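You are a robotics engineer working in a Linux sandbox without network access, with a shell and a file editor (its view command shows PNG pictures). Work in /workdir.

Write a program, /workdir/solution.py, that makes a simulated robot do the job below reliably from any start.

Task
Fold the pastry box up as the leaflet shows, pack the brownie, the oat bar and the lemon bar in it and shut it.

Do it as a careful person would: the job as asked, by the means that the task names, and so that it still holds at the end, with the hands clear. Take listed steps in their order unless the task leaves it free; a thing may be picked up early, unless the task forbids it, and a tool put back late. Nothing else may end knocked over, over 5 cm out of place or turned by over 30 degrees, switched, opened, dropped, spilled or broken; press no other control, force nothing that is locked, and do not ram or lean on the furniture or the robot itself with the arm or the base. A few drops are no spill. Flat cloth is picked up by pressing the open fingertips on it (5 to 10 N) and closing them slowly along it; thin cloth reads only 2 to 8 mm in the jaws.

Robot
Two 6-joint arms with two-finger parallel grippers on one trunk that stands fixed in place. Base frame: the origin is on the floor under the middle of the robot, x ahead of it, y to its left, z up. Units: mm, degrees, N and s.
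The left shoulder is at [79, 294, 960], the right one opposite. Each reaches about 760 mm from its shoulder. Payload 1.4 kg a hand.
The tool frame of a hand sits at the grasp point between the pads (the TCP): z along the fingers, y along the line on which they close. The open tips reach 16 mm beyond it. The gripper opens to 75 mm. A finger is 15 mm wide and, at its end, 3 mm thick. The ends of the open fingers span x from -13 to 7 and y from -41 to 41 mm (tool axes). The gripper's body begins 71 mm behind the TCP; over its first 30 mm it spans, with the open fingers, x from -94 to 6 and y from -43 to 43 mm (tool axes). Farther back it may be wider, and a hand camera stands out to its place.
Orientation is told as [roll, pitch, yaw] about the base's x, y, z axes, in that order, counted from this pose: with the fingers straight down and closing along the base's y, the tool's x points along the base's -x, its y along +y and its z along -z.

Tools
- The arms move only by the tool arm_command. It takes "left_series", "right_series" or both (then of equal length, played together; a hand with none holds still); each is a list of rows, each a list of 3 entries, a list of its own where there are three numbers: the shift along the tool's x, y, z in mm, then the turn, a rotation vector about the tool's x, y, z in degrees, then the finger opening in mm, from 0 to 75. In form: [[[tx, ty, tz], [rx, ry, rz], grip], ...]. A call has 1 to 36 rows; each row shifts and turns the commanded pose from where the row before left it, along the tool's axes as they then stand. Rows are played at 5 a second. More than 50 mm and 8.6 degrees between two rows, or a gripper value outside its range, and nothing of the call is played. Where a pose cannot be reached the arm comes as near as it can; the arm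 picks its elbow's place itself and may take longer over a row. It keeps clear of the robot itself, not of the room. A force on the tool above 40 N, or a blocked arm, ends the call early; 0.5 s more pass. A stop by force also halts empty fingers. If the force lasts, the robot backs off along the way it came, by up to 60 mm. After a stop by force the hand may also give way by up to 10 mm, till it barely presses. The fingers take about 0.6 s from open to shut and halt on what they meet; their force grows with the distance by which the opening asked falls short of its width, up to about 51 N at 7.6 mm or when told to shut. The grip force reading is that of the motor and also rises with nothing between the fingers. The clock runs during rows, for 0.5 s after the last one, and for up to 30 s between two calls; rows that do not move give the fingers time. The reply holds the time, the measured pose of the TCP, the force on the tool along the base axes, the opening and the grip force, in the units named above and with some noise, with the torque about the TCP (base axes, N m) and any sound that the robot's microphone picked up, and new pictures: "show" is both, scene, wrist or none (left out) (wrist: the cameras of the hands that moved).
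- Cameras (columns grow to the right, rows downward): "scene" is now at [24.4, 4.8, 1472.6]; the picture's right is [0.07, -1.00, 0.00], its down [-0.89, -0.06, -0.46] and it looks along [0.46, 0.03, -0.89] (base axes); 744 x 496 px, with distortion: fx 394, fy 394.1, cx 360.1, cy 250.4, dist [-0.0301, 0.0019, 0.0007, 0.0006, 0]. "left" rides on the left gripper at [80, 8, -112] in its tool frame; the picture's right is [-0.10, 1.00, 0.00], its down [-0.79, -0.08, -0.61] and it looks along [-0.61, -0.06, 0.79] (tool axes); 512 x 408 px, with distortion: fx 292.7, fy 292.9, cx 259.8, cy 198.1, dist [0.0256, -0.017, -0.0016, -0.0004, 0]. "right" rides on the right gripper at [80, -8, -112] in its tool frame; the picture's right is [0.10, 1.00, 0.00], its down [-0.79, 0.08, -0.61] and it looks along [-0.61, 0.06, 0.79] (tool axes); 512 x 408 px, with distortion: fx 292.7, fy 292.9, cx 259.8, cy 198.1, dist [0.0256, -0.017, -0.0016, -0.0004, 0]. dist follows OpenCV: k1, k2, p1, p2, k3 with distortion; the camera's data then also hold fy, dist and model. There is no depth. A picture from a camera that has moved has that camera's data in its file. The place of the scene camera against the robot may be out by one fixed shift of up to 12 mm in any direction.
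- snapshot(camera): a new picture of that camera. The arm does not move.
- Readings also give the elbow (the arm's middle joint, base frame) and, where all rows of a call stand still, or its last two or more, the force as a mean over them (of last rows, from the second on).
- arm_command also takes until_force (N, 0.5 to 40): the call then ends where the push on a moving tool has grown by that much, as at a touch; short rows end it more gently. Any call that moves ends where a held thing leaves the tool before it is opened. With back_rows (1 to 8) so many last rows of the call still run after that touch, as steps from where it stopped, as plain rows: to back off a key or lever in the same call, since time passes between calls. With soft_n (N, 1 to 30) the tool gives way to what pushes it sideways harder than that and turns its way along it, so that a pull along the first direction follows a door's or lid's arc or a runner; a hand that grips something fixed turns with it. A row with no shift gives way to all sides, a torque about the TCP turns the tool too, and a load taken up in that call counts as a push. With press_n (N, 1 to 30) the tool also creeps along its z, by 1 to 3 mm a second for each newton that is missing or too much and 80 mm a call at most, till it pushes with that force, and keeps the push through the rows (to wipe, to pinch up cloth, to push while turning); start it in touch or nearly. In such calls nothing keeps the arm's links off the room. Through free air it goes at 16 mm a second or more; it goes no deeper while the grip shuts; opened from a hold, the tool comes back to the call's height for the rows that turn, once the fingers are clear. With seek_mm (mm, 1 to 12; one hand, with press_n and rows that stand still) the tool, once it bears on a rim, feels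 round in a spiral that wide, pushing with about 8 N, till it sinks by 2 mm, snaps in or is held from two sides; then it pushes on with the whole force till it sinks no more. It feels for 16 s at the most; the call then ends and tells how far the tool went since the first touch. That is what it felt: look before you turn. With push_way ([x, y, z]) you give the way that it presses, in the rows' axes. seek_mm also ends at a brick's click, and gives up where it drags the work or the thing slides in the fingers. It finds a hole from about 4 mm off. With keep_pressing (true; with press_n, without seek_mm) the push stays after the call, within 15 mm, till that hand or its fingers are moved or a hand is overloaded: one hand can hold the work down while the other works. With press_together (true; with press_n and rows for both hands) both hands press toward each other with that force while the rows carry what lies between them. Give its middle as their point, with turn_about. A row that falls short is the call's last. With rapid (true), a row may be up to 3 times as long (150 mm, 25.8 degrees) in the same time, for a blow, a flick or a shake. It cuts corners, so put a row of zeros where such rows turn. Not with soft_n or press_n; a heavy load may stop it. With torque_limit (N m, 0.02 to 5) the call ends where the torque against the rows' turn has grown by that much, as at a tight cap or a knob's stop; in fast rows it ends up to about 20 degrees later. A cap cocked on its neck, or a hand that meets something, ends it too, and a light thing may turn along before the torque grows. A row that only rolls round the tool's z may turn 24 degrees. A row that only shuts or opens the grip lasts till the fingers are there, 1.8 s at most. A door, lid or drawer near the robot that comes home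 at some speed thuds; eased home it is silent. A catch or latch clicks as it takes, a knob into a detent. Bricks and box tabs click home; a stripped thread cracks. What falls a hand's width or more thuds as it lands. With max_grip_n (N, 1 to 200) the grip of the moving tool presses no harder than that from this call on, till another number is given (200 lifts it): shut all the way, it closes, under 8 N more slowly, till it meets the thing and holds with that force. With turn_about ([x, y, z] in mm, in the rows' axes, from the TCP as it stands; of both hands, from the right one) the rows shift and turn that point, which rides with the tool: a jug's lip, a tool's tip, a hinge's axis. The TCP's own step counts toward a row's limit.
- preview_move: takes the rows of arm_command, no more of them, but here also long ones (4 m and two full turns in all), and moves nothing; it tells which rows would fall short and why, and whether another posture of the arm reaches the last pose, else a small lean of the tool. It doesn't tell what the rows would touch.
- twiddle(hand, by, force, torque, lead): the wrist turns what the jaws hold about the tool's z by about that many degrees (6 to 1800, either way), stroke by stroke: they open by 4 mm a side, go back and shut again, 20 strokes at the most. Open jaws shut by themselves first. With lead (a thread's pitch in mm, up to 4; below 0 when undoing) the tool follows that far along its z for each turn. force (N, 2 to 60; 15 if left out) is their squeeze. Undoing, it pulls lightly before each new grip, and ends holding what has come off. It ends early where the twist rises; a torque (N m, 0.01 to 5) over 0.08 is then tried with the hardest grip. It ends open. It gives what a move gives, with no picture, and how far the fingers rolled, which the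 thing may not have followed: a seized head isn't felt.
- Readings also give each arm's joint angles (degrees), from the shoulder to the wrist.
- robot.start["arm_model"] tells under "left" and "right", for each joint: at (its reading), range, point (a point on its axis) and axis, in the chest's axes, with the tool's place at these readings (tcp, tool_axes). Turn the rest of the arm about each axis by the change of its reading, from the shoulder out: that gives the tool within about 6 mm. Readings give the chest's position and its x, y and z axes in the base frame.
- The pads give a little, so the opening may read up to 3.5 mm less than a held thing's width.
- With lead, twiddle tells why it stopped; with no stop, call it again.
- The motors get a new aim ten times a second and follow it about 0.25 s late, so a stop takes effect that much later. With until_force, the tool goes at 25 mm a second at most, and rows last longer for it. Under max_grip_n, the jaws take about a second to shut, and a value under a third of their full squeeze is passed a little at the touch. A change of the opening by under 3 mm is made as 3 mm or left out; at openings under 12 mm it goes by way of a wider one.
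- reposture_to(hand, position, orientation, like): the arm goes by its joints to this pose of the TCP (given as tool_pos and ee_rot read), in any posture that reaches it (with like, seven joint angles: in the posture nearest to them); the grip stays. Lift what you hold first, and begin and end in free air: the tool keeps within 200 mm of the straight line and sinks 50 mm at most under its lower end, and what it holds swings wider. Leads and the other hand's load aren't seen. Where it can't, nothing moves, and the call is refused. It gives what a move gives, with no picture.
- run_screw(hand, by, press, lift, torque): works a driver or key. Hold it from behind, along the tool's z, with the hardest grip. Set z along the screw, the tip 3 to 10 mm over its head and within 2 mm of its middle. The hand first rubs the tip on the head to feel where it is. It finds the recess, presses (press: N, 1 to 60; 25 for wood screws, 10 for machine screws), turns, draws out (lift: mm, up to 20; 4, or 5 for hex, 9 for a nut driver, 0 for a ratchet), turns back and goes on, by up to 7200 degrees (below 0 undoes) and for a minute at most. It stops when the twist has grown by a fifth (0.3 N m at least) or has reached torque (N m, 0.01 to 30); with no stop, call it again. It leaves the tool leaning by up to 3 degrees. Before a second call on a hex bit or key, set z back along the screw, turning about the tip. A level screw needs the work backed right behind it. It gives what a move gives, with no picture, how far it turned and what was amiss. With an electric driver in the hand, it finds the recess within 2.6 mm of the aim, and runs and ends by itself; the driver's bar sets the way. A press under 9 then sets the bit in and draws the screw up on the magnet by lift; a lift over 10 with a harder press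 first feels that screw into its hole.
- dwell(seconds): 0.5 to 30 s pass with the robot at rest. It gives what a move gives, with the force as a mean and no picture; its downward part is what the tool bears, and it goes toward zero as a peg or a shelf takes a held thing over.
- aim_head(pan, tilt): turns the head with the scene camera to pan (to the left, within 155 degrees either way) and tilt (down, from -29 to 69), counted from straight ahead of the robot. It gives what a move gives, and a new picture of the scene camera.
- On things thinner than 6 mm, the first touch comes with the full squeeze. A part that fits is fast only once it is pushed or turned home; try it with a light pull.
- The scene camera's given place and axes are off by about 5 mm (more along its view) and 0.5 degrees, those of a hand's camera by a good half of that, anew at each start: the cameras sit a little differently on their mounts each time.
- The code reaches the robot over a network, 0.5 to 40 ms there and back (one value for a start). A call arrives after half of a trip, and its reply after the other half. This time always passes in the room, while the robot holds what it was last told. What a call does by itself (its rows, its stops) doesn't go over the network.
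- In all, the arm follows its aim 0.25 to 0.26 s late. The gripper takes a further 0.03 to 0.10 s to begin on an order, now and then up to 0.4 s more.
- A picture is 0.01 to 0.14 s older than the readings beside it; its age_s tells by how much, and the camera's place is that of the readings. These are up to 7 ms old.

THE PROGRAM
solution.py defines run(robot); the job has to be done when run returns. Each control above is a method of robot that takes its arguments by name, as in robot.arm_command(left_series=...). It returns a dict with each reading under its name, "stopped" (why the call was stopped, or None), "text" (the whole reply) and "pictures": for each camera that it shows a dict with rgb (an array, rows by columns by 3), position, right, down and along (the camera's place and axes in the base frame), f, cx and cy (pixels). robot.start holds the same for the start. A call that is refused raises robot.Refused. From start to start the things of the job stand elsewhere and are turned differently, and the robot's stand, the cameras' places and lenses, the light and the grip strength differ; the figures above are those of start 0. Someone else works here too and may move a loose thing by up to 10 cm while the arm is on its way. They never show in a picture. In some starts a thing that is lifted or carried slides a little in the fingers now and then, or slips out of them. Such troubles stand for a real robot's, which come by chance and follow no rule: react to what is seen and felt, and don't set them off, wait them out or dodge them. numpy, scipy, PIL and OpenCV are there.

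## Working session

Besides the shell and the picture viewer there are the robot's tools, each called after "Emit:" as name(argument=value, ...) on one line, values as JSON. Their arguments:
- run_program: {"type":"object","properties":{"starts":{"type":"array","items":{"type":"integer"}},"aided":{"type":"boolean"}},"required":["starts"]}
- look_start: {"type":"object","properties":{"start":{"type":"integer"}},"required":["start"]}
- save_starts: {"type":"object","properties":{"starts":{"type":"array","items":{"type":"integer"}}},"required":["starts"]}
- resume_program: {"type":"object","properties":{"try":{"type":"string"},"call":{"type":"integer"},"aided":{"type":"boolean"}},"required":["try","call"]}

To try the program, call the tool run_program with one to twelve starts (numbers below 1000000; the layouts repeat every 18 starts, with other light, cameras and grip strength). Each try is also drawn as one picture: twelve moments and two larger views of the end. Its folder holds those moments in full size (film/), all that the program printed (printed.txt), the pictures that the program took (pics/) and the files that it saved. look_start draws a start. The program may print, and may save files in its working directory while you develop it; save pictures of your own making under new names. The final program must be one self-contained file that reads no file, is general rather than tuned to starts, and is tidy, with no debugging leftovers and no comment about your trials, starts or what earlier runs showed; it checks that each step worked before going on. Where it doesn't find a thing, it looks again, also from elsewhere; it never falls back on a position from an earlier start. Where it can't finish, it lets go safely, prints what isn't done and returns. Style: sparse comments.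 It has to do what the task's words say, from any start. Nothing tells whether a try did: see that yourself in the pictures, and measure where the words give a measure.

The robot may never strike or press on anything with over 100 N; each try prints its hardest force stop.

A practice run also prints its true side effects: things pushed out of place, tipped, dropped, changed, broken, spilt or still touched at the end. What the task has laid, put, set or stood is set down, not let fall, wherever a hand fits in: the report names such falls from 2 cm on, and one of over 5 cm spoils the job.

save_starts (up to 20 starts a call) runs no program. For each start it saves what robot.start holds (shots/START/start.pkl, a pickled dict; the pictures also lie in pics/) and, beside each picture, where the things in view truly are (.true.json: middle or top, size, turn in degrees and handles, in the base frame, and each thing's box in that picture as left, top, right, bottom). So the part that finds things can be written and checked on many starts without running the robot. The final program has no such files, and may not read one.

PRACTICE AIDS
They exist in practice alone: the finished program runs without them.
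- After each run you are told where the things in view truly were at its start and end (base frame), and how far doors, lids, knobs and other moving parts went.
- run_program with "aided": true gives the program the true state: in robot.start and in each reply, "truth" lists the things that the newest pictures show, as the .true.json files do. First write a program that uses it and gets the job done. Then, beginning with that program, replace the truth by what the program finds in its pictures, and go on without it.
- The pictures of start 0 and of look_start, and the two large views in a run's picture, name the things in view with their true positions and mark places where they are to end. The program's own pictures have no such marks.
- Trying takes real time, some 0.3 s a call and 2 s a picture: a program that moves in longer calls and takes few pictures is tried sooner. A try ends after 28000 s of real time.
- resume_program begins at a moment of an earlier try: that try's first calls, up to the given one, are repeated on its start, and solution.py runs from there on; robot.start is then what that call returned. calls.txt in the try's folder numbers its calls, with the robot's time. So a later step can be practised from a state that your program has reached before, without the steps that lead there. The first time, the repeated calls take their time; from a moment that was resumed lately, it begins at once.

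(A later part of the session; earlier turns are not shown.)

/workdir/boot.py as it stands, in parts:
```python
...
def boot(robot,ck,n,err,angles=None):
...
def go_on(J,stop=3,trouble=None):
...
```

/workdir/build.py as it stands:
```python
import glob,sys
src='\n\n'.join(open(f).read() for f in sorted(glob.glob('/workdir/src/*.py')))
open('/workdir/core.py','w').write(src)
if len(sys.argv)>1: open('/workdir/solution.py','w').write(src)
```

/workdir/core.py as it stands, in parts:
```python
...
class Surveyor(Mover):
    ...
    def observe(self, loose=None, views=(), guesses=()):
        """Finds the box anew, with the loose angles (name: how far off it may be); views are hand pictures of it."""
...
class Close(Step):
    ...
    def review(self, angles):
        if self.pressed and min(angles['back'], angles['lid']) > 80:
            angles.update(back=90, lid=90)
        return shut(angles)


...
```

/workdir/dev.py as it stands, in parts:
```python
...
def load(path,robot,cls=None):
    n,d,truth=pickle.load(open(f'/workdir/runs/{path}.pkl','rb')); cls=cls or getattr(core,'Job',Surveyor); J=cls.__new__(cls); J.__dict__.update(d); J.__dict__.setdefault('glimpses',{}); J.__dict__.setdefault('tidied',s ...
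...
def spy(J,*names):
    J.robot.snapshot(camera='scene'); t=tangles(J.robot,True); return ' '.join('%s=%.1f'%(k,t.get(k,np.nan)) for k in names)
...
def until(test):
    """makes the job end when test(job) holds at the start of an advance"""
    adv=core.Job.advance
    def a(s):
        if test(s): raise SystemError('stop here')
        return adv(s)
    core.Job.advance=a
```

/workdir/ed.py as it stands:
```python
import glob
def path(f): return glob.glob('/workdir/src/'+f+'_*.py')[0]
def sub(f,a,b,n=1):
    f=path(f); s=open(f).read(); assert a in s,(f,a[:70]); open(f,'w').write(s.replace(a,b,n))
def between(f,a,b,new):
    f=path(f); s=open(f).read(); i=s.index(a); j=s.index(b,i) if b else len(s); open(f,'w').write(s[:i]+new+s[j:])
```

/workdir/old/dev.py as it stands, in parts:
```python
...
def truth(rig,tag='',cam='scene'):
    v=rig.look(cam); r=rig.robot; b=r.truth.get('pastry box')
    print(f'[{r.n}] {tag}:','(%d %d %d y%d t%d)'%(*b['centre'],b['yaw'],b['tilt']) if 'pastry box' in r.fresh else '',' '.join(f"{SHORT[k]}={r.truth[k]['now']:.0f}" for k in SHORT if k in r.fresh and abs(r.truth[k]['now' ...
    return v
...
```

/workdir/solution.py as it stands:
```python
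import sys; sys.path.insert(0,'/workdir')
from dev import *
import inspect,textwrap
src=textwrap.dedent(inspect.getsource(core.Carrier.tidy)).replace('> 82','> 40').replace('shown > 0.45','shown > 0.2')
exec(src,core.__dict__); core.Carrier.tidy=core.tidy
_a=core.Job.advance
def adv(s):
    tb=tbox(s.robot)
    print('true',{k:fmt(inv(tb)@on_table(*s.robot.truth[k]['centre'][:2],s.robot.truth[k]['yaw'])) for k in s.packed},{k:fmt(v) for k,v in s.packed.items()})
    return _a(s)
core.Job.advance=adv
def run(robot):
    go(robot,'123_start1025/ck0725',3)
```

```bash
cd /workdir && cat > e1.py <<'E'
from ed import *
sub('k',"if self.pressed and min(angles['back'], angles['lid']) > 80:","if self.pressed and angles['back'] + angles['lid'] > 166:")
E
python3 e1.py; python3 build.py; cat sig.py; python3 sig.py 122_start1015 470 640; cat runs/122_start1015/printed.txt | tail -5; grep -n -v "^  \[" runs/123_start1015/full.txt | cut -c1-170 | sed -n '/Lock/,$p' | head -70
```

```text
import sys
L=[l.split() for l in open(f'runs/{sys.argv[1]}/calls.txt')]; a,b=int(sys.argv[2]),int(sys.argv[3]); out=''
for i in range(a,min(b,len(L))):
    d=float(L[i][1])-float(L[i-1][1]); k=L[i][3]
    if (i+1)%20==0: out+='\n[%d %.0fs] '%(i+1,float(L[i][1]))
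    out+={'snapshot':'s','dwell':'DW%.0f'%d,'aim_head':'H','reposture_to':'R','arm_command':'%.0f'%d}.get(k,k[:2])+' '
print(out)
1 R 1 1 2 2 2 2 3 
[480 1109s] s 10 2 2 s 2 2 s s 9 5 2 R 2 1 1 4 4 4 4 
[500 1168s] 4 2 s 4 R 1 2 s 7 s s 3 4 2 1 s 3 s 6 s 
[520 1206s] s 3 2 2 4 3 2 8 2 DW9 4 1 s 1 2 3 1 2 s s 
[540 1267s] 7 s s 3 2 4 3 2 8 2 DW9 4 1 s 1 2 3 1 2 s 
[560 1319s] s 7 s s 3 2 4 4 2 8 2 DW8 4 1 s 1 2 1 2 s 
[580 1374s] s 10 s s 3 4 2 1 s s 27 s s 3 2 8 5 1 2 1 
[600 1445s] 1 4 s 8 2 2 s 7 s s 3 2 3 DW9 4 1 1 s 1 1 
[620 1492s] 1 7 4 s 34 s s 3 2 8 7 1 2 1 1 3 s 8 2 2 
[640 1576s] s 
Gave up, as it takes too many attempts. Not folded or packed: near back ear, back wall, near wing, far wing, flap, back wall, front wall, lid, brownie, oat bar, lemon bar
102:[467] Lock inner wall right [45.  1. 22.] 25.0
103:[471] follow 5.1 0.3 205 244
105:[480] pressed (12, 26) 26.2 
107:[485] pressed (20, 6) 9.7 
108:[486] pressed (28, 19) 19.4 
109:[487] pressed (20, 6) 9.3 
111:[488] pressed (29, 14) 13.7 click, click
112:[489] pressed (0, 24) 23.6 click, click
113:[495] observe (393.5 -107.5 0 y13.4) 514/573 err [3.5 3.5 0.4]
114:[495] Seat front wall right [ 0. 90.  0.] 25.0
115:[500] seated 5.4 19.9
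116:[505] observe (393.5 -108.0 0 y13.4) 588/639 err [3.5 3.  0.4]
117:[505] Raise back wall left [-40.  -1.   0.] 25.0
118:[508] aim [0.3 3. ] 101 [0.1 1.3] 87
119:[510] wall 8.7
120:    before back=0.1 lid=-0.0 flap=0.0 near back ear=85.5 far back ear=84.2 near side=89.1 far side=89.1 front=89.7 top=87.1
121:[525] observe (393.6 -111.2 0 y13.7) 469/630 back 37>38 (38) lid 8>9 (8) err [3.6 3.8 0.7]
122:[525] Wing near wing left [ 12.  12. 160.] 25.0
123:[528] aim [0.  2.9] 82 [-0.4  1.2] 66
124:[530] wall 8.7
125:[534] clamped 2.1
126:[536] turned 2.1
127:[548] observe (394.3 -115.8 0 y13.6) 733/767 back 38>36 (37) lid 9>9 (8) near wing 89>91 (92) err [ 3.3  3.2 -0.4]
128:[548] Wing far wing left [ 12.   0. 156.] 21.5
129:[553] wall 8.6
130:[557] clamped 2.1
131:[559] turned 2.1
132:[569] observe (395.9 -117.4 0 y13.2) 762/828 back 36>34 (37) lid 9>10 (8) far wing 86>87 (88) err [3.9 3.6 0.2]
133:  off: {'top': '90/80', 'inner': '90/100'}
134:[569] Seat front wall right [ 0. 90.  0.] 25.0
135:[574] seated 6.0 19.9
136:[579] observe (395.4 -118.6 0 y13.1) 674/692 back 34>32 (37) lid 10>11 (8) err [3.4 3.4 0.1]
137:[579] Flap flap left [ 30.  -1. -24.   0.] 25.0
138:[584] wall 8.7
139:[589] clamped 2.1
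140:[591] turned 2.1
141:[602] observe (395.6 -117.9 0 y13.0) 556/644 back 5>-1 (0) flap 77>77 (77) err [3.6 3.1 0. ]
142:[602] Raise back wall left [ 0. -1.  0.] 25.0
143:[607] wall 8.7
144:    before back=0.0 lid=2.2 flap=76.6 near back ear=86.5 far back ear=84.7 near side=89.2 far side=89.2 front=89.6 top=87.2
145:[621] observe (396.4 -120.5 0 y13.2) 555/671 back 37>40 (38) lid 8>6 (8) err [3.4 3.5 0.2]
146:[621] Seat front wall right [ 0. 90.  0.] 25.0
147:[626] seated 6.8 19.8
148:[631] observe (396.8 -121.8 0 y13.4) 709/725 back 40>39 (36) lid 6>3 (7) err [3.8 3.2 0.4]
149:[631] carry oat bar right (299.0 -414.8 0 y109.1) (438.0 -149.9 3 y-166.6) [ 6.8 -0.   4.5] 12.0
150:[634] close oat bar (300.5 -421.1 0 y108.9) [ 1.5 -6.3  0. ] 0.9 1.0 true [ 296. -421.] 109.0
151:[636] gripped 44.8 5.7
152:[640] lowered 44.8
153:[645] observe (396.9 -121.6 0 y13.4) 549/555 back 39>38 (36) lid 3>5 (7) err [3.9 3.4 0.4]
154:[645] carry brownie right (520.2 -424.1 0 y-32.7) (341.1 -96.9 3 y13.4) [-11.    0.    4.5] 0.0
155:[647] close brownie (521.0 -424.7 0 y-28.4) [ 0.8 -0.6  0. ] 0.9 1.0 true [ 516. -426.] 151.0
156:[649] gripped 54.3 2.2
157:[653] lowered 50.0
158:[656] observe (396.3 -121.4 0 y13.3) 476/491 back 38>40 (36) lid 5>2 (7) err [3.3 3.6 0.3]
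159:[656] carry lemon bar right (622.2 -389.0 0 y150.0) (426.9 -72.7 3 y-166.7) [ 2.6 -0.   4.5] 24.0
160:[658] close lemon bar (628.2 -389.8 0 y149.9) [ 6.1 -0.8  0. ] 0.9 1.0 true [ 624. -393.] 150.0
161:[660] gripped 40.7 2.8
162:[664] lowered 40.7
163:[667] observe (396.5 -121.2 0 y13.5) 515/521 back 40>39 (36) lid 2>3 (7) err [3.5 3.8 0.5]
164:[667] Close lid left [ 0. -1.  0.] 22.9
165:[677] hold on 0.2 0.4 373 395
166:[682] closing 81.4 3.2 2.5
167:[683] closing 85.7 3.4 2.5
168:[684] closing 90.0 2.4 2.5
169:[691] observe (396.7 -119.9 0 y12.8) 565/617 back 90>85 (90) lid 90>89 (92) err [ 3.7  4.1 -0.2]
170:ALL DONE
171:final {'front': 90, 'top': 89, 'inner': 90, 'back': 90, 'lid': 92, 'flap': 88, 'near side': 90, 'near front ear': 90, 'near back ear': 87, 'near wing': 92, 'far side'
```

View /workdir/runs/122_start1015/film.png

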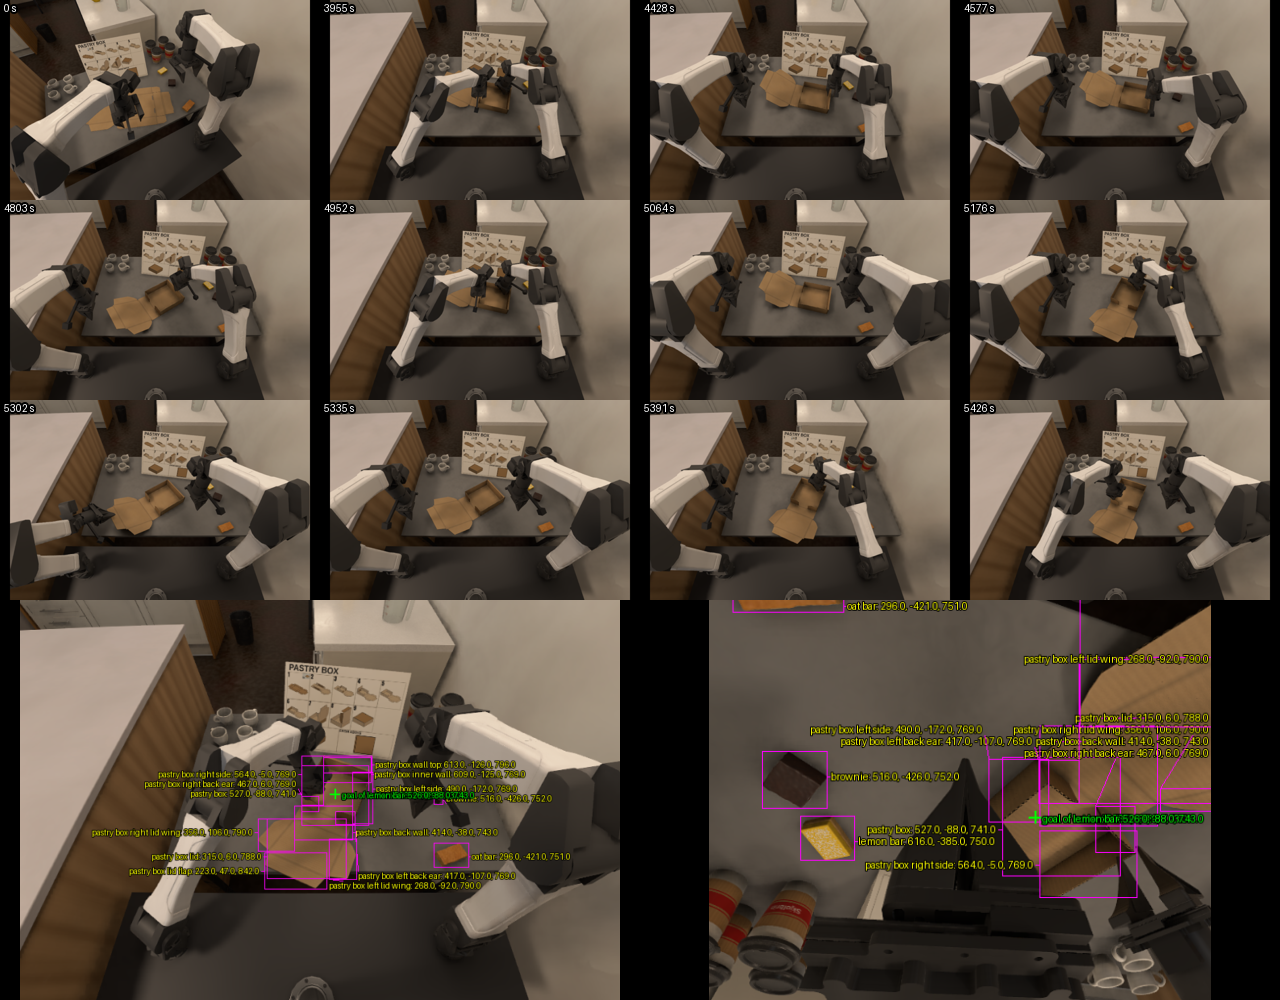

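```bash
cd /workdir && cat > solution.py <<'E'
import sys; sys.path.insert(0,'/workdir')
from boot import *
NAMES=('back','lid','near back ear','far back ear','near side','far side','front','top')
def run(robot):
    J=boot(robot,'123_start1015/ck0505',517,(3.5,3.3),{'near wing':0,'far wing':0,'flap':0,'back':0,'lid':0})
    n,d,_=pickle.load(open('/workdir/runs/123_start1015/ck0505.pkl','rb'))
    J.cakes,J.packed=d['cakes'],{}
    J.angles=d['angles']
    print(J.angles)
    J.observe()
    play=Rig.play
    def p(s,paths,*a,**k):
        if len(paths)==2 and len(paths['left'])>38 and not a and not k:
            for i in range(0,len(paths['left']),6):
                play(s,{h:P[i:i+6] for h,P in paths.items()})
                print('   [%d]'%s.robot.n,i,spy(s,*NAMES),np.round(s.reading['left_ft_force']),np.round(s.reading['right_ft_force']),s.robot.truth['pastry box'])
        else:
            play(s,paths,*a,**k)
            print('   [%d]'%s.robot.n,list(paths),spy(s,*NAMES))
    Rig.play=p
    until(lambda s:s.robot.n>545)
    go_on(J,2)
E
sed -n '/^class Ear/,/^class Lift/p' src/j_tray.py; sed -n '/^class WallGrip/,/^class Seat/p' src/*.py; sed -n '/^def bend/,/^class/p' src/*.py; sed -n 1,76p src/c_box.py
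```

```text
class Ear(Step):
    """Takes an ear by its faces from above and turns it in, in two strokes if the wrist can't do it in one."""

    def __init__(self, angles, name):
        self.name, self.before, self.side = name, dict(angles), PANELS[name].parent
        self.start, self.after = angles.get(name, 0), {**angles, name: 88}
        self.helper = Finger(angles, (0, -50, 50), (30, -20, 70, -65, 125, -125, 185, 240))
        options = combinations((1, -1), (0, 12, -12, 24, -24), (152, 147) if self.start > 20 else (152, 147, 110, 90, 70), (0, 14))
        options = options[(options[:, 0] == outward(name)) | (options[:, 1] < 20)]  # else the finger's back meets the side
        flip, skew, top, lead = options.T[..., None]
        turned = self.start + lead + (top - self.start - lead) * (0, 0, 0.3, 0.65, 1)
        self.sketch(options, abs(skew) / 4 + (152 - top) / 4 + 6 * (top < 130) + lead / 3,
                    back_off(self.pose(flip, skew, self.folds(turned)), (30, 0, 0, 0, 0)), (34, 34, 3, 3, 3), self.folds(turned), [name, self.side])

    def folds(self, angle):
        """A loose side leans out meanwhile, so that the ear clears the base."""
        lean = self.before[self.side]
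        return {**self.before, self.name: angle, self.side: np.interp(angle - self.start, (0, 20), (lean, lean if locked(self.before) else min(lean, 83)))}

    def pose(self, flip, skew, shape):
        s = outward(self.name)
        return unfold(shape)[self.name] @ by_faces(40.5 * s, 45, 90 + 90 * s, flip, skew)

    def do(self, job, side, flip, skew, top, lead):
        angles = np.linspace(self.start + lead, top, int((top - self.start) / 6) + 2)
        path = job.box @ self.pose(flip, skew, self.folds(angles))
        job.approach(side, path[0], 36)
        bend(job, side, path, self.name)
        reached = top - 15 * (job.opening(side) > 3.2)
        rest = {**self.before, self.name: max(kept(reached), self.start), self.side: np.clip(self.before[self.side] + 4, 88, 90)}
        back = path[angles > kept(top) - 2][::-1]
        job.go(side, job.within_reach(side, join(back, line(back[-1], job.box @ self.pose(flip, skew, rest), 2, 2))))
        job.angles = {**rest, self.side: max(self.before[self.side], rest[self.side] - 3)}
        job.set_grip(side, 24)
        job.withdraw(side, 32)
        return {self.name: 2} if locked(rest) else {self.name: 2, self.side: 2}


class Lift(Step):
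class WallGrip:
    """A helper that holds the locked tray by its front wall."""
    opening, touch = 16, ('front', 'top', 'inner', 'near front ear', 'far front ear')
    options = combinations((0, 35, -35), (1, -1), (0, 15, -15, 30, -30))
    cost = abs(options[:, 0]) / 15 + abs(options[:, 2]) / 6

    def __init__(self, shape):
        along, flip, skew = self.options.T
        self.shape, self.grips = shape, FRONT @ jaws(vec(along, 88.7, 28), 0, 9.5, flip, skew)

    def poses(self, side, boxes):
        return boxes[:, None, None] @ tipped(self.shape.get('tilt', 0)) @ self.grips[:, None]

    def hover(self, boxes):
        return boxes[..., None, :, :] @ back_off(self.grips, 45)

    def take(self, job, side, option):
        T = job.box @ self.grips[option]
        job.approach(side, T, 30, 45)
        job.go(side, T, [0] * 4, max_grip_n=200)
        job.busy[side] = join(T)
        job.note('wall', job.opening(side))
        if not 6 < job.opening(side) < 13:
            raise WallMissed('missed the front wall')

    def leave(self, job, side):
        job.set_grip(side, 26)
        job.withdraw(side, 45)
        job.angles = {**job.angles, 'grips': job.angles['grips'] + 1}


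class Planner(Carrier):
    """Picks hands, options and the box's place for the steps, and moves the box there."""
    doing = None

    def rate(self, step, boxes, breadth=1):
        """For each place of the box: the margin of the best choice, its cost, hand and option, and the helper's option."""
        each, choices, places = np.arange(len(boxes)), [], boxes[:, None, None]
        P = apply(boxes, step.swept)
        room = np.min([CHEST.distance(P).min(-1) - 4, self.room_gap(P, 0) - 8, self.inland(apply(boxes, step.bearing)) - 15], 0)
        for side, costs in zip(SIDE, step.cost + self.whim((2, len(step.cost)))):
            margins = self.margin(side, places @ step.poses, step.openings, places, step.shape, step.touch).min(-1)
            margins = np.minimum(margins, room.clip(None, ROOMY)[:, None])
            for option in np.argsort(costs - margins - 50 * (margins > 0))[:, :breadth if step.helper else 1].T:
                margin, cost, hold = margins[each, option], costs[option], np.zeros(len(boxes), int)
                live = margin > 0
                if step.helper and live.any():
                    busy = self.hands[side].spheres(boxes[live, None] @ step.poses[option[live]], step.openings)
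                    gap, hold[live] = self.rate_helper(OTHER[side], step.helper, boxes[live], busy)
                    margin[live], cost[live] = np.minimum(margin[live], gap), cost[live] + step.helper.cost[hold[live]]
                choices.append((margin, cost, np.full(len(boxes), side), option, hold))
        best = np.argmax([margin - cost + 50 * (margin > 0) for margin, cost, *_ in choices], 0)
        return [np.array(column)[best, each] for column in zip(*choices)]

    def rate_helper(self, side, helper, boxes, busy):
        """For each box, the margin of the helper's best option while the other arm takes up the busy spheres, and that option."""
        T = helper.poses(side, boxes)
        margin = self.margin(side, T, helper.opening, boxes[:, None, None], helper.shape, helper.touch).min(-1)
        if isinstance(helper, WallGrip):
            margin = np.minimum(margin, self.arm_margin(side, helper.hover(boxes)) + 3)
        i, j = np.nonzero(margin > 0)
        S, spare = self.hands[side].spheres(T[i, j], helper.opening), ARMS_APART - 7 * np.clip(self.setbacks - 1, 0, 2)
        for k in range(busy.shape[1]):
            margin[i, j] = np.minimum(margin[i, j], arm_gap(S[:, min(k, S.shape[1] - 1)], busy[i, k]) - spare)
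        best = (np.minimum(margin, ROOMY) - helper.cost - self.whim(len(helper.cost)) + 50 * (margin > 0)).argmax(1)
        return margin[np.arange(len(boxes)), best], best

    def can(self, step, least=1):
        return self.rate(step, self.box[None], 3)[0][0] > least

    def box_margin(self, boxes):
        """How well the box keeps on the table and clear of the other things."""
        P = apply(boxes, surface(self.angles))
        inland = self.inland(apply(boxes, vec(0, (0, 80), 0))).min(-1)
        return np.min([self.room_gap(P, 0) - 8, self.cake_gap(P, 0) - 10, CHEST.distance(P).min(-1) - 12, inland - 35], 0)

    @contextlib.contextmanager
    def without_cakes(self):
        cakes, self.cakes = self.cakes, {}
        try:
            yield cakes
        finally:
            self.cakes = cakes

    def best_place(self, steps, shun):
        """The place for the box that suits the first step and as many of the next as may be, far from the cakes to shun."""
        rng = np.random.default_rng(1 + self.setbacks)
        boxes = join(self.box, on_table(*rng.uniform((230, -200, -25), (560, 260, 85), (6000, 3)).T))
        with self.without_cakes() as cakes:
            least = np.minimum(self.box_margin(boxes) + 8, ROOMY)
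            P = apply(boxes, surface(self.angles, 60))
            liking = rng.uniform(0, 4, len(boxes)) + 6 * (np.arange(len(boxes)) == 0)
            liking -= (apart(self.box, boxes) * vec(1, 4)[:, None]).sum(0) / 150
            liking -= sum(3 * (cake_block(name, T).distance(P).min(-1) < 30) for name, T in cakes.items())
            liking += sum(norm(origin(boxes) - origin(cakes[name])) / 5 for name in shun) - 99 * bool(shun) * (np.arange(len(boxes)) == 0)
            passed = 0
            for step in steps:
                order = np.argsort(-least - liking)[:(least > (8 if passed else 2)).sum()]
                margins = np.zeros(0)
                while len(margins) < len(order) and (margins > 15).sum() < (40 if step.helper else 300):
                    margins = np.r_[margins, self.rate(step, boxes[order[len(margins):len(margins) + 60]])[0]]
                if not (margins > (8 if passed else 3)).any():
                    break
                order, passed = order[:len(margins)], passed + 1
                boxes, least, liking = boxes[order], np.minimum(least[order], margins), liking[order]
        self.note('place', passed, len(steps), least.max(), (least > 8).sum(), boxes[(least + liking).argmax()])
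        if not passed:
            raise Failed(f'found no place to fold the {steps[0].name}')
        return boxes[(least + liking).argmax()]

    def box_way(self, goal):
        """Poses for the box on its way to the goal, 5 mm apart."""
        def travel(d):
            return norm(d * (1, 1, 4))

        start = vec(*origin(self.box)[:2], yaw_of(self.box))
        end = vec(*origin(goal)[:2], start[2] + wrap(yaw_of(goal) - start[2]))
        way, margins = self.find_way(start, end, lambda x: self.box_margin(on_table(*np.moveaxis(x, -1, 0))), travel, vec(40, 40, 10), least=-14)
        return join(self.box, on_table(*self.paced(way, margins, travel, 5).T))

    def elbow_room(self, step, box):
        """Points that the arms come low over when they do a step with the box there."""
        with self.without_cakes():
            _, _, (side,), (option,), (hold,) = self.rate(step, box[None], 3)
        S = self.hands[side].spheres(box @ step.poses[option], step.openings)
        if step.helper:
            S = np.vstack([S, self.hands[OTHER[side]].spheres(step.helper.poses(OTHER[side], box[None])[0, hold], step.helper.opening)])
        rims = S[..., None, :] + RADII[:, None, None] * vec((1, -1, 0, 0), (0, 0, 1, -1), 0)
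        return footprint(rims[S[..., 2] - RADII < TABLE + 40])

    def clear_way(self, goal, reserved, cramped):
        """Parks the cakes that lie on the box's way and, if it is cramped, at the reserved points."""
        def in_way(name):
            block = cake_block(name, self.cakes[name])
            gaps = block.distance(way * (1, 1, 0) + TABLE * Z).min(-1)
            return gaps[0] < 18 or gaps.min() < min(14, gaps[-1] - 3) or cramped and block.distance(reserved).min(initial=99) < 15

        with self.without_cakes():
            way = apply(self.box_way(goal)[::-4], surface(self.angles, 36))
        for _ in range(8):
            name = next(filter(in_way, self.nearest_first()), None)
            if name is None:
                return
            if not self.park(name, np.vstack([reserved, footprint(way)])):
                raise Failed(f'cannot reach the {name}')

    def slide(self, goal):
        """Drags the blank toward the goal with a fingertip of each hand, as far as they reach."""
        boxes = self.box_way(goal)[:45]
        flat = bare(self.angles, lattice((-125, -60, 0, 60, 125), (-190, -125, -60, 0, 60, 125, 190, 250, 310), CARD))
        while len(boxes) > 1:
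            rows = np.linspace(0, len(boxes) - 1, 6)
            keys, lagging = boxes[rows.astype(int)], boxes[(0.7 * rows).astype(int)]  # the fingertips slip a little
            picks = []
            for side in SIDE:
                hand, P = self.hands[side], np.swapaxes(apply(keys, flat), 0, 1)[:, None]
                T = finger_on(side, P, SLANTS[:, None])
                pushing = hand.leaning(T, 12 * unit(np.gradient(P, axis=2) + 1e-9) - 13 * Z, TOE)
                margins = [self.margin(side, T, 0, at, self.angles) for at in (keys, lagging)] + [self.inland(apply(T, TOE)) - 10]
                margin = np.minimum(np.min(margins + [self.arm_margin(side, pushing) + 4], 0).min(-1),
                                    self.margin(side, back_off(T[:, :, 0], 25), 0, self.box, self.angles, tips=True) - 5)
                margin = margin.clip(None, 22) - SLANTS[:, 0] / 12
                spot = np.flatnonzero(margin.max(1) > 2)
                slant = margin[spot].argmax(1)
                picks.append((flat[spot], SLANTS[slant], margin[spot, slant], hand.spheres(T[spot, slant], 0)))
            (a, _, room_a, arm_a), (b, _, room_b, arm_b) = picks
            if len(a) and len(b):
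                room = np.minimum(np.minimum(room_a[:, None], room_b), arm_gap(arm_a[:, None], arm_b).min(-1) - ARMS_APART)
                score = room + np.minimum(norm(a[:, None] - b), 300) / 15 - 100 * (room < 2) + self.whim(room.shape)
                if score.max() > 0:
                    break
            boxes = boxes[:len(boxes) * 2 // 3]
        else:
            raise Failed('found no hold to slide the box by')
        paths = {}
        for side, (spots, slants, _, _), i in zip(SIDE, picks, np.unravel_index(score.argmax(), score.shape)):
            paths[side] = finger_on(side, apply(boxes, spots[i]), slants[i])
        self.note('slide', len(boxes), boxes[-1], room.flat[score.argmax()])
        for side in SIDE:
            self.stand_aside(side, avoid=self.hands[OTHER[side]].spheres(paths[OTHER[side]][:1], 0))
        for side in SIDE:
            self.press(side, paths[side][0], 13)
        self.make_sure('right')
        self.box = boxes[-1]
        self.rub(paths)
        for side in SIDE:
            self.withdraw(side, 30)
        self.observe({name: 4 for name in SIDES if self.angles.get(name, 0) > 60})

    def rub(self, paths):
        """Takes pressing fingertips along their paths, pushing on as hard as it takes for them to keep up."""
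        ways = {side: unit(np.gradient(apply(path, TOE), axis=0) + 1e-9) for side, path in paths.items()}
        push, last = dict.fromkeys(SIDE, 6.0), len(paths['left']) - 1
        for rows in np.array_split(np.arange(last + 1), last // 6 + 1) + [[last] * 3] * 4:
            for side in SIDE:
                borne = self.reading[side + '_ft_force'][2]
                paths[side] = up(0.15 * (borne - np.clip(borne, 11, 19))) @ paths[side]
            self.play({side: self.hands[side].leaning(paths[side][rows], push[side] * ways[side][rows] - 13 * Z, TOE) for side in SIDE})
            lags = {side: (apply(paths[side][rows[-1]], TOE) - apply(self.pose(side), TOE)) @ ways[side][rows[-1]] for side in SIDE}
            push = {side: np.clip(push[side] + 0.22 * lags[side], 0, 14) for side in SIDE}
            if rows[-1] == last and max(lags.values()) < 2.5 or max(lags.values()) > 40:
                break
        self.note('rubbed', push, lags)
        ends = {side: move(*(apply(self.pose(side), TOE) - apply(path[rows[-1]], TOE))[:2] * (lags[side] > 8), 0) @ path[rows[-1]]
                for side, path in paths.items()}
        self.play({side: join(self.hands[side].leaning(T, -4 * Z, TOE), up(vec(0, 6)) @ T) for side, T in ends.items()})

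    def drag(self, goal):
        """Drags the locked tray toward the goal by its front wall, as far as one hand reaches."""
        boxes, grip, best = self.box_way(goal), WallGrip(self.angles), []
        for side in SIDE:
            margin = self.margin(side, grip.poses(side, boxes)[:, :, 0], 16, boxes[:, None], self.angles, grip.touch)
< truncated lines 252-406 >
...tempt else None, ramp(-18 * Z, 4, 2 * attempt), inner_tip(wide, flip))
        openings = np.r_[np.linspace(wide, 3, int(wide / 3.2) + 2), 3, 3]
        press = -Z * np.interp(openings, (20, 35), (10, 18))[:, None]
        with contextlib.suppress(Stopped):
            job.go(side, squeeze_pose(crease, along, flip, openings), openings, press, inner_tip(openings, flip), max_grip_n=30)
        job.note('squeezed', job.opening(side))
        if not 13 < job.opening(side) < 39:
            break
        wide = job.opening(side) + 8  # the panel's edge has stuck to the finger and lifted the hand, which sinks back as the jaws open
    if 7 < job.opening(side) < 39:
        job.set_grip(side, 0, 4, max_grip_n=200)
    if job.opening(side) > 9:
        job.angles[name] = 22
        raise Failed(f'the {name} did not stand up')
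    job.angles[name] = kept(90)


def bend(job, side, path, name, force=None):
    """Clamps a panel, takes it along the path and holds it there: a crease needs some seconds to take its set."""
    job.go(side, path[0], [0] * 4, max_grip_n=200)
    job.note('clamped', job.opening(side))
    if not 0.8 < job.opening(side) < 7:
        raise Failed(f'missed the {name}')
    job.busy[side] = path
    job.go(side, path, force=force)
    job.wait(8)
    job.note('turned', job.opening(side))
    if job.opening(side) < 0.8:
        raise Failed(f'the {name} slipped out')


class Fold(Step):
    """Takes a propped side by its faces and bends it well past upright."""
    TOP = 152

    def __init__(self, angles, name):
        self.name, self.crease = name, hinge(angles, name)
        self.after = {**angles, **dict.fromkeys(with_children([name]), -14), name: 85}  # the ears end up bent outward
        options = combinations(np.linspace(-60, 60, 5), (1, -1), (0, -12, 12, -24, 24, -36, 36))
        along, flip, skew = options.T[..., None]
        poses = join(back_off(squeeze_pose(self.crease, along, flip, vec(64, 64, 3)), (50, 0, 0)),
                     back_off(self.pose(along, flip, skew, vec(88, 120, self.TOP)), vec(54 / cosd(skew[:, 0]), 0, 0)))
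        self.sketch(options, abs(along) / 20 + abs(skew) / 4, poses, (64, 64, 3, 30, 3, 3),
                    {**angles, name: vec(35, 35, 90, 88, 120, self.TOP)}, with_children([name]))

    def pose(self, along, flip, skew, angle):
        return self.crease @ turn(X, angle) @ by_faces(along, 15, -90, flip, skew)

    def do(self, job, side, along, flip, skew):
        def pose(angle):
            return up(np.interp(angle, (90, 130), (0, 4))) @ job.box @ self.pose(along, flip, skew, angle)

        squeeze_up(job, side, self.name, along, flip)
        job.wait(3)
        # The jaws would lift the blank if they slid up the loaded card, so they open for the higher grip.
        openings, heights = through([(3, 1.5), (48, 1.5), (48, 15), (6, 15)], (6, 3, 9))
        job.go(side, squeeze_pose(job.box @ self.crease, along, flip, openings, heights), openings, max_grip_n=200)
        job.go(side, job.box @ self.pose(along, flip, skew * np.linspace(0, 1, 7), 90), 6)
        bend(job, side, pose(np.linspace(90, self.TOP, 16)), self.name)
        job.go(side, pose(np.linspace(self.TOP, 88, 12)))
        job.angles = self.after
        job.set_grip(side, 30)
        job.withdraw(side, 54 / cosd(skew))
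        return {self.name: 2}


def outward(name):
    """Along a flap's crease, +1 or -1: toward an ear's top or a wing's front end."""
    return np.sign(PANELS[name].outline[:, 0].mean())


class Ear(Step):
    """Takes an ear by its faces from above and turns it in, in two strokes if the wrist can't do it in one."""

    def __init__(self, angles, name):
        self.name, self.before, self.side = name, dict(angles), PANELS[name].parent
        self.start, self.after = angles.get(name, 0), {**angles, name: 88}
        self.helper = Finger(angles, (0, -50, 50), (30, -20, 70, -65, 125, -125, 185, 240))
        options = combinations((1, -1), (0, 12, -12, 24, -24), (152, 147) if self.start > 20 else (152, 147, 110, 90, 70), (0, 14))
        options = options[(options[:, 0] == outward(name)) | (options[:, 1] < 20)]  # else the finger's back meets the side
        flip, skew, top, lead = options.T[..., None]
        turned = self.start + lead + (top - self.start - lead) * (0, 0, 0.3, 0.65, 1)
        self.sketch(options, abs(skew) / 4 + (152 - top) / 4 + 6 * (top < 130) + lead / 3,
                    back_off(self.pose(flip, skew, self.folds(turned)), (30, 0, 0, 0, 0)), (34, 34, 3, 3, 3), self.folds(turned), [name, self.side])

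    def folds(self, angle):
        """A loose side leans out meanwhile, so that the ear clears the base."""
        lean = self.before[self.side]
        return {**self.before, self.name: angle, self.side: np.interp(angle - self.start, (0, 20), (lean, lean if locked(self.before) else min(lean, 83)))}

    def pose(self, flip, skew, shape):
        s = outward(self.name)
        return unfold(shape)[self.name] @ by_faces(40.5 * s, 45, 90 + 90 * s, flip, skew)

    def do(self, job, side, flip, skew, top, lead):
        angles = np.linspace(self.start + lead, top, int((top - self.start) / 6) + 2)
        path = job.box @ self.pose(flip, skew, self.folds(angles))
        job.approach(side, path[0], 36)
        bend(job, side, path, self.name)
        reached = top - 15 * (job.opening(side) > 3.2)
        rest = {**self.before, self.name: max(kept(reached), self.start), self.side: np.clip(self.before[self.side] + 4, 88, 90)}
        back = path[angles > kept(top) - 2][::-1]
        job.go(side, job.within_reach(side, join(back, line(back[-1], job.box @ self.pose(flip, skew, rest), 2, 2))))
        job.angles = {**rest, self.side: max(self.before[self.side], rest[self.side] - 3)}
        job.set_grip(side, 24)
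        job.withdraw(side, 32)
        return {self.name: 2} if locked(rest) else {self.name: 2, self.side: 2}


class Lift(Step):
    """Takes the propped inner wall by its faces and raises the front wall with it."""
    name = 'front wall'

    def __init__(self, angles):
        self.helper, self.after = Finger(angles, (0, -45, 45), (50, 70, 25, 0), late=True), {**angles, 'front': 41, 'top': 0, 'inner': 32}
        options = combinations((0, 20, -20), (1, -1), (0, 14, -14, 28, -28))
        along, flip, skew = options.T[..., None]
        poses = join(back_off(squeeze_pose(hinge({}, 'inner'), along, flip, vec(60, 60)), (50, 0)),
                     back_off(self.pose(along, flip, skew, vec(0, 90, 45)), (0, 0, 35)))
        shape = {**angles, 'front': vec(0, 0, 0, 90, 45), 'top': vec(0, 0, 45, 0, 10), 'inner': vec(35, 35, 45, 0, 35)}
        self.sketch(options, abs(along) / 10 + abs(skew) / 4, poses, (60, 60, 3, 3, 40), shape, FRONT_PANELS)

    def pose(self, along, flip, skew, angle, r=35):
        return unfold({'front': angle, 'top': (90 - angle) / 2, 'inner': (90 - angle) / 2})['inner'] @ by_faces(along, r, -90, flip, skew)

    def do(self, job, side, along, flip, skew):
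        def pose(angle):
            return job.box @ self.pose(along, flip, skew, angle)

        squeeze_up(job, side, 'inner', along, flip)
        self.helper.press(job, OTHER[side])
        job.go(side, job.box @ self.pose(along, flip, skew * vec(0, 0, 0.2, 0.5, 0.8, 1), 0, vec(3, 8, 15, 22, 29, 35)), 6)
        angles = np.linspace(0, 90, 21)
        pull = 2.5 * vec(0, sind(angles), cosd(angles)) * np.minimum(angles / 20, 1)[:, None]
        bend(job, side, pose(angles), 'inner wall', pull @ job.box[:3, :3].T)
        job.go(side, pose(np.linspace(90, 45, 9)))
        job.angles = self.after
        job.set_grip(side, 40)
        job.withdraw(side, 35)
        return {'front': 8}


class Lock(Step):
    """Turns the inner wall over the ears with open jaws and presses its tabs home with the palm."""
    name, bearing = 'inner wall', vec(0, -93, 0)
    PALM = vec(-94, 0, -64)
    # The inner fingertip's distance from the base's middle and its height, then lean, opening, share of the skew and rows.
    PUSH = [(190, 78, 0, 45, 0, 0), (100, 88, 0, 45, 0, 11), (80, 86, -12, 58, 0, 5), (66, 78, -25, 58, 0, 5)]
    SCOOP = [(92, 115, -25, 70, 0, 0), (90, 69, -25, 70, 0, 11), (74, 71, -25, 68, 0, 5), (64, 71, -25, 58, 0, 5)]
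    ROLL = [(60, 66, -25, 48, 0, 5), (58, 56, -18, 43, 0, 5), (57, 49, -12.4, 42, 0, 5), (60, 38, -9, 38.5, 0.23, 7),
            (66, 30, -3.6, 32, 0.64, 7), (72, 26, 0, 26, 1, 7)]

    def __init__(self, angles):
        self.helper = Finger(angles, (0, -45, 45), (50, 70, 25, 125))
        self.after = {**angles, **dict.fromkeys(FRONT_PANELS + SIDES, 90), 'grips': 3}
        over = angles.get('top', 0) + angles.get('inner', 0) > 80  # the inner wall lies over the ears already
        self.sweep, (front, top, inner) = np.array((self.SCOOP if over else self.PUSH) + self.ROLL), (51, 38, 70) if over else (41, 0, 32)
        options = combinations((45, 60, 72), (1, -1), (22, 18))
        along, flip, skew = options.T[..., None]
        shape = {**angles, 'front': vec(front, front, 90, 90), 'top': vec(top, top, 20, 80), 'inner': vec(inner, inner, 60, 95)}
        keys = self.sweep[[0, 0, 3, 9], :5].T
        self.sketch(options, (along - 45) / 8 + (22 - skew), self.pose(along, flip, skew, *keys), keys[3], shape, FRONT_PANELS)

    def pose(self, along, flip, skew, y, z, lean, opening, share):
        return FRONT @ jaws(vec(along * flip, y, z - 2.1 * (22 - skew) * share), lean, opening, flip, skew * share)

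    def do(self, job, side, along, flip, skew):
        keys = through(self.sweep[:, :5], self.sweep[1:, 5].astype(int))
        path = job.box @ self.pose(along, flip, skew, *keys)
        job.fly(side, path[0], keys[3, 0])
        job.make_sure(side)
        job.take_aim(side)
        job.busy[side] = None
        job.go(side, path, keys[3], ramp(job.box[:3, :3] @ vec(0, 1.5, -2), 12, len(path) - 12))
        job.angles.update(front=51, top=31, inner=70)
        job.heard = ''

        def press(*keys):
            force, opening = through(keys, 8)
            width = np.maximum(opening, 9.5)
            job.go(side, job.box @ self.pose(along, flip, skew, 98.3 - width, 24, 0, width, 1), opening, -force[:, None] * Z, self.PALM)
            job.note('pressed', keys[-1], job.opening(side), job.heard)

        press((0, 26), (12, 26))
        self.helper.leave(job, OTHER[side])
        force, opening = 12, 26
        for attempt in range(7):
            try:
                press((force, opening), (20, opening / 2 + 3), (20, 6))
                force, opening = min(28 + attempt, 33), 19 if attempt % 3 == 0 else 14
                press((20, 6), (force, opening), (force, opening))
            except Stopped:
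                force, opening = 5, job.opening(side)
            if job.heard.count('click') >= 2:
                job.angles = self.after
                break
        press((force, opening), (0, opening), (0, 24 if locked(job.angles) else 45))
        job.leave_by(side, up(vec(5, 15, 30, 45, 58)) @ job.hands[side].aim)
        return {} if locked(job.angles) else {'front': 15}


class Seat(Step):
def bend(job, side, path, name, force=None):
    """Clamps a panel, takes it along the path and holds it there: a crease needs some seconds to take its set."""
    job.go(side, path[0], [0] * 4, max_grip_n=200)
    job.note('clamped', job.opening(side))
    if not 0.8 < job.opening(side) < 7:
        raise Failed(f'missed the {name}')
    job.busy[side] = path
    job.go(side, path, force=force)
    job.wait(8)
    job.note('turned', job.opening(side))
    if job.opening(side) < 0.8:
        raise Failed(f'the {name} slipped out')


class Fold(Step):
# ---------------------------------------------------------------- the box
# The box frame stands on the table under the base's middle, with y toward the lid.

def mirrored(half):
    return half + [(-x, y) for x, y in half[::-1]]


class Panel:
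    """A panel in its own frame: x along its crease, y out over it, z = 0 in the middle of the card."""

    def __init__(self, parent, at, facing, outline):
        self.parent = parent
        self.seat = move(*at, 0 if parent else CARD / 2) @ turn(Z, facing)
        outline = np.array(outline, np.float32)
        if cv2.contourArea(outline, oriented=True) < 0:
            outline = outline[::-1].copy()
        self.outline = np.c_[outline, np.zeros(len(outline))]
        self.low, self.high = self.outline.min(0) - Z * CARD / 2, self.outline.max(0) + Z * CARD / 2
        self.reach = self.high[1]
        hull = cv2.convexHull(outline)[:, 0].astype(float)
        self.normals = unit(np.roll(hull, -1, 0) - hull)[:, ::-1] * (1, -1)
        self.limits = (hull * self.normals).sum(1)

    def holds(self, P):
        return (P[..., :2] @ self.normals.T <= self.limits).all(-1)


def all_panels():
    panels = {
        'base': Panel(None, (0, 0), 0, mirrored([(91.3, -96.7), (91.3, 96.7)])),
        'front': Panel('base', (0, -96.7), 180, mirrored([(92.8, 0), (92.8, 55.3)])),
        'top': Panel('front', (0, 55.3), 0, mirrored([(88.5, 0), (88.5, 6.5)])),
        'inner': Panel('top', (0, 6.5), 0, mirrored([(88.5, 0), (85.7, 53.5), (70, 53.5), (68, 56.5), (36, 56.5), (34, 53.5)])),
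        'back': Panel('base', (0, 96.7), 0, mirrored([(91.5, 0), (91.5, 55.2)])),
        'lid': Panel('back', (0, 55.2), 0, mirrored([(86.8, 0), (86.8, 182.1)])),
        'flap': Panel('lid', (0, 182.1), 0, mirrored([(82.8, 0), (71.2, 47.6)]))}
    for name, s in (('near', -1), ('far', 1)):
        panels[name + ' side'] = Panel('base', (s * 91.3, 0), -90 * s, mirrored([(93.5, 0), (93.5, 55.3)]))
        for ear, t, end in (('front', s, 59.9), ('back', -s, 58.2)):
            corners = [(3.2, 0), (53.3, 0), (53.3, 38.5), (44, end), (3.2, end)]
            panels[f'{name} {ear} ear'] = Panel(name + ' side', (t * 93.5, 0), -90 * t, [(-t * x, y) for x, y in corners])
        corners = [(3.1, 0), (8.4, 11.8), (18.3, 24), (35.5, 36.2), (57.6, 47.4), (158.1, 47.4), (176.5, 0)]
        panels[name + ' wing'] = Panel('lid', (s * 86.8, 0), -90 * s, [(-s * x, y) for x, y in corners])
    return panels


PANELS = all_panels()
NAMES = list(PANELS)


def tipped(tilt):
    """The tray tipped over its front edge."""
    return move(0, -98.2, 0) @ turn(X, tilt) @ move(0, 98.2, 0)


def unfold(angles):
    """Each panel's pose in the box frame."""
    poses = {None: tipped(angles.get('tilt', 0))}
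    for name, panel in PANELS.items():
        poses[name] = poses[panel.parent] @ panel.seat @ turn(X, angles.get(name, 0))
    del poses[None]
    return poses


SIDES = ('far side', 'near side')
EARS = ('far front ear', 'near front ear', 'far back ear', 'near back ear')
FRONT_PANELS = ('front', 'top', 'inner', *EARS[:2])
WALLS = FRONT_PANELS + SIDES + EARS[2:]
WINGS = ('near wing', 'far wing')
LID_PANELS = ('back', 'lid', 'flap', *WINGS)


def locked(angles):
    return angles.get('top', 0) == 90
```

Emit:
resume_program(try="122_start1015", call=517, aided=true)

```text
start 1015: the program crashed; ended at 1199 s after 3 calls; force stops 1, the hardest at 40 N; side effects: none; picture: runs/129_start1015/film.png
truly, at the start (base frame, mm): pastry box middle [448.0, -140.0, 741.0], turned -19.0 degrees; brownie middle [516.0, -426.0, 752.0], turned 151.0 degrees; pastry box inside top [448.0, -138.0, 743.0], turned -19.0 degrees; oat bar middle [296.0, -421.0, 751.0], turned 109.0 degrees; lemon bar middle [653.0, -423.0, 750.0], turned 103.0 degrees; pastry box left side middle [335.0, -101.0, 741.0], turned to 0.0 degrees (shut 90.0, open 0.0); pastry box left back ear middle [374.0, 15.0, 741.0], turned to 0.0 degrees (shut 90.0, open 0.0); pastry box left front ear middle [296.0, -218.0, 741.0], turned to -0.0 degrees (shut 90.0, open 0.0); pastry box inner wall middle [388.0, -315.0, 741.0], turned to -0.0 degrees (shut 90.0, open 0.0); pastry box back wall middle [487.0, -22.0, 741.0], turned to -0.0 degrees (shut 90.0, open 0.0); pastry box wall top middle [398.0, -287.0, 741.0], turned to -0.0 degrees (shut 90.0, open 0.0); pastry box left lid wing middle [424.0, 129.0, 741.0], turned to 0.0 degrees (shut 90.0, open 0.0); pastry box front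 wall middle [408.0, -257.0, 741.0], turned to -0.0 degrees (shut 90.0, open 0.0); pastry box lid middle [526.0, 91.0, 741.0], turned to 0.0 degrees (shut 90.0, open 0.0); pastry box right front ear middle [521.0, -294.0, 741.0], turned to -0.0 degrees (shut 90.0, open 0.0); pastry box right side middle [560.0, -178.0, 741.0], turned to 0.0 degrees (shut 90.0, open 0.0)
truly, at the end (base frame, mm): pastry box middle [391.0, -109.0, 742.0], turned 13.0 degrees; brownie middle [516.0, -426.0, 752.0], turned 151.0 degrees; pastry box inside top [390.0, -107.0, 743.0], turned 13.0 degrees; oat bar middle [296.0, -421.0, 751.0], turned 109.0 degrees; lemon bar middle [616.0, -385.0, 750.0], turned 30.0 degrees; pastry box wall top middle [412.0, -200.0, 797.0], turned to 84.4 degrees (shut 90.0, open 0.0); pastry box left front ear middle [351.0, -214.0, 770.0], turned to 89.6 degrees (shut 90.0, open 0.0); pastry box left side middle [301.0, -130.0, 769.0], turned to 89.0 degrees (shut 90.0, open 0.0); pastry box inner wall middle [411.0, -196.0, 770.0], turned to 94.8 degrees (shut 90.0, open 0.0); pastry box front wall middle [413.0, -203.0, 769.0], turned to 89.5 degrees (shut 90.0, open 0.0); pastry box lid flap middle [309.0, 239.0, 742.0], turned to 0.0 degrees (shut 90.0, open 0.0); pastry box lid middle [335.0, 128.0, 741.0], turned to 0.2 degrees (shut 90.0, open 0.0); pastry box right front ear middle [473.0, -186.0, 770.0], turned to 89.6 degrees (shut 90.0, open 0.0); pastry box right lid wing middle [440.0, 156.0, 742.0], turned to 0.1 degrees (shut 90.0, open 0.0); pastry box left lid wing middle [229.0, 107.0, 742.0], turned to 0.7 degrees (shut 90.0, open 0.0); pastry box left back ear middle [307.0, -28.0, 770.0], turned to 80.7 degrees (shut 90.0, open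 0.0)
truly, parts that move: pastry box left side turns from 90 (shut) to 0 (open) degrees: 0 at the start, 0 to 148.3 on the way, 89 at the end; pastry box left back ear turns from 90 (shut) to 0 (open) degrees: 0 at the start, -28.8 to 146.3 on the way, 80.7 at the end; pastry box left front ear turns from 90 (shut) to 0 (open) degrees: -0 at the start, -28.3 to 151.9 on the way, 89.6 at the end; pastry box inner wall turns from 90 (shut) to 0 (open) degrees: -0 at the start, -0 to 135.8 on the way, 94.8 at the end; pastry box back wall turns from 90 (shut) to 0 (open) degrees: -0 at the start, -0.8 to 2.1 on the way, -0 at the end; pastry box wall top turns from 90 (shut) to 0 (open) degrees: -0 at the start, -2.6 to 85.6 on the way, 84.4 at the end; pastry box left lid wing turns from 90 (shut) to 0 (open) degrees: 0 at the start, 0 to 0.8 on the way, 0.7 at the end; pastry box front wall turns from 90 (shut) to 0 (open) degrees: -0 at the start, -0.1 to 90.5 on the way, 89.5 at the end
Traceback (most recent call last):
  File "solution.py", line 5, in run
    J=boot(robot,'123_start1015/ck0505',517,(3.5,3.3),{'near wing':0,'far wing':0,'flap':0,'back':0,'lid':0})
  File "/workdir/boot.py", line 11, in boot
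    t=r.truth['front wall']['centre']; b=r.truth['back wall']['centre']; tb=tbox(r)
                                         ~~~~~~~^^^^^^^^^^^^^
KeyError: 'back wall'
```

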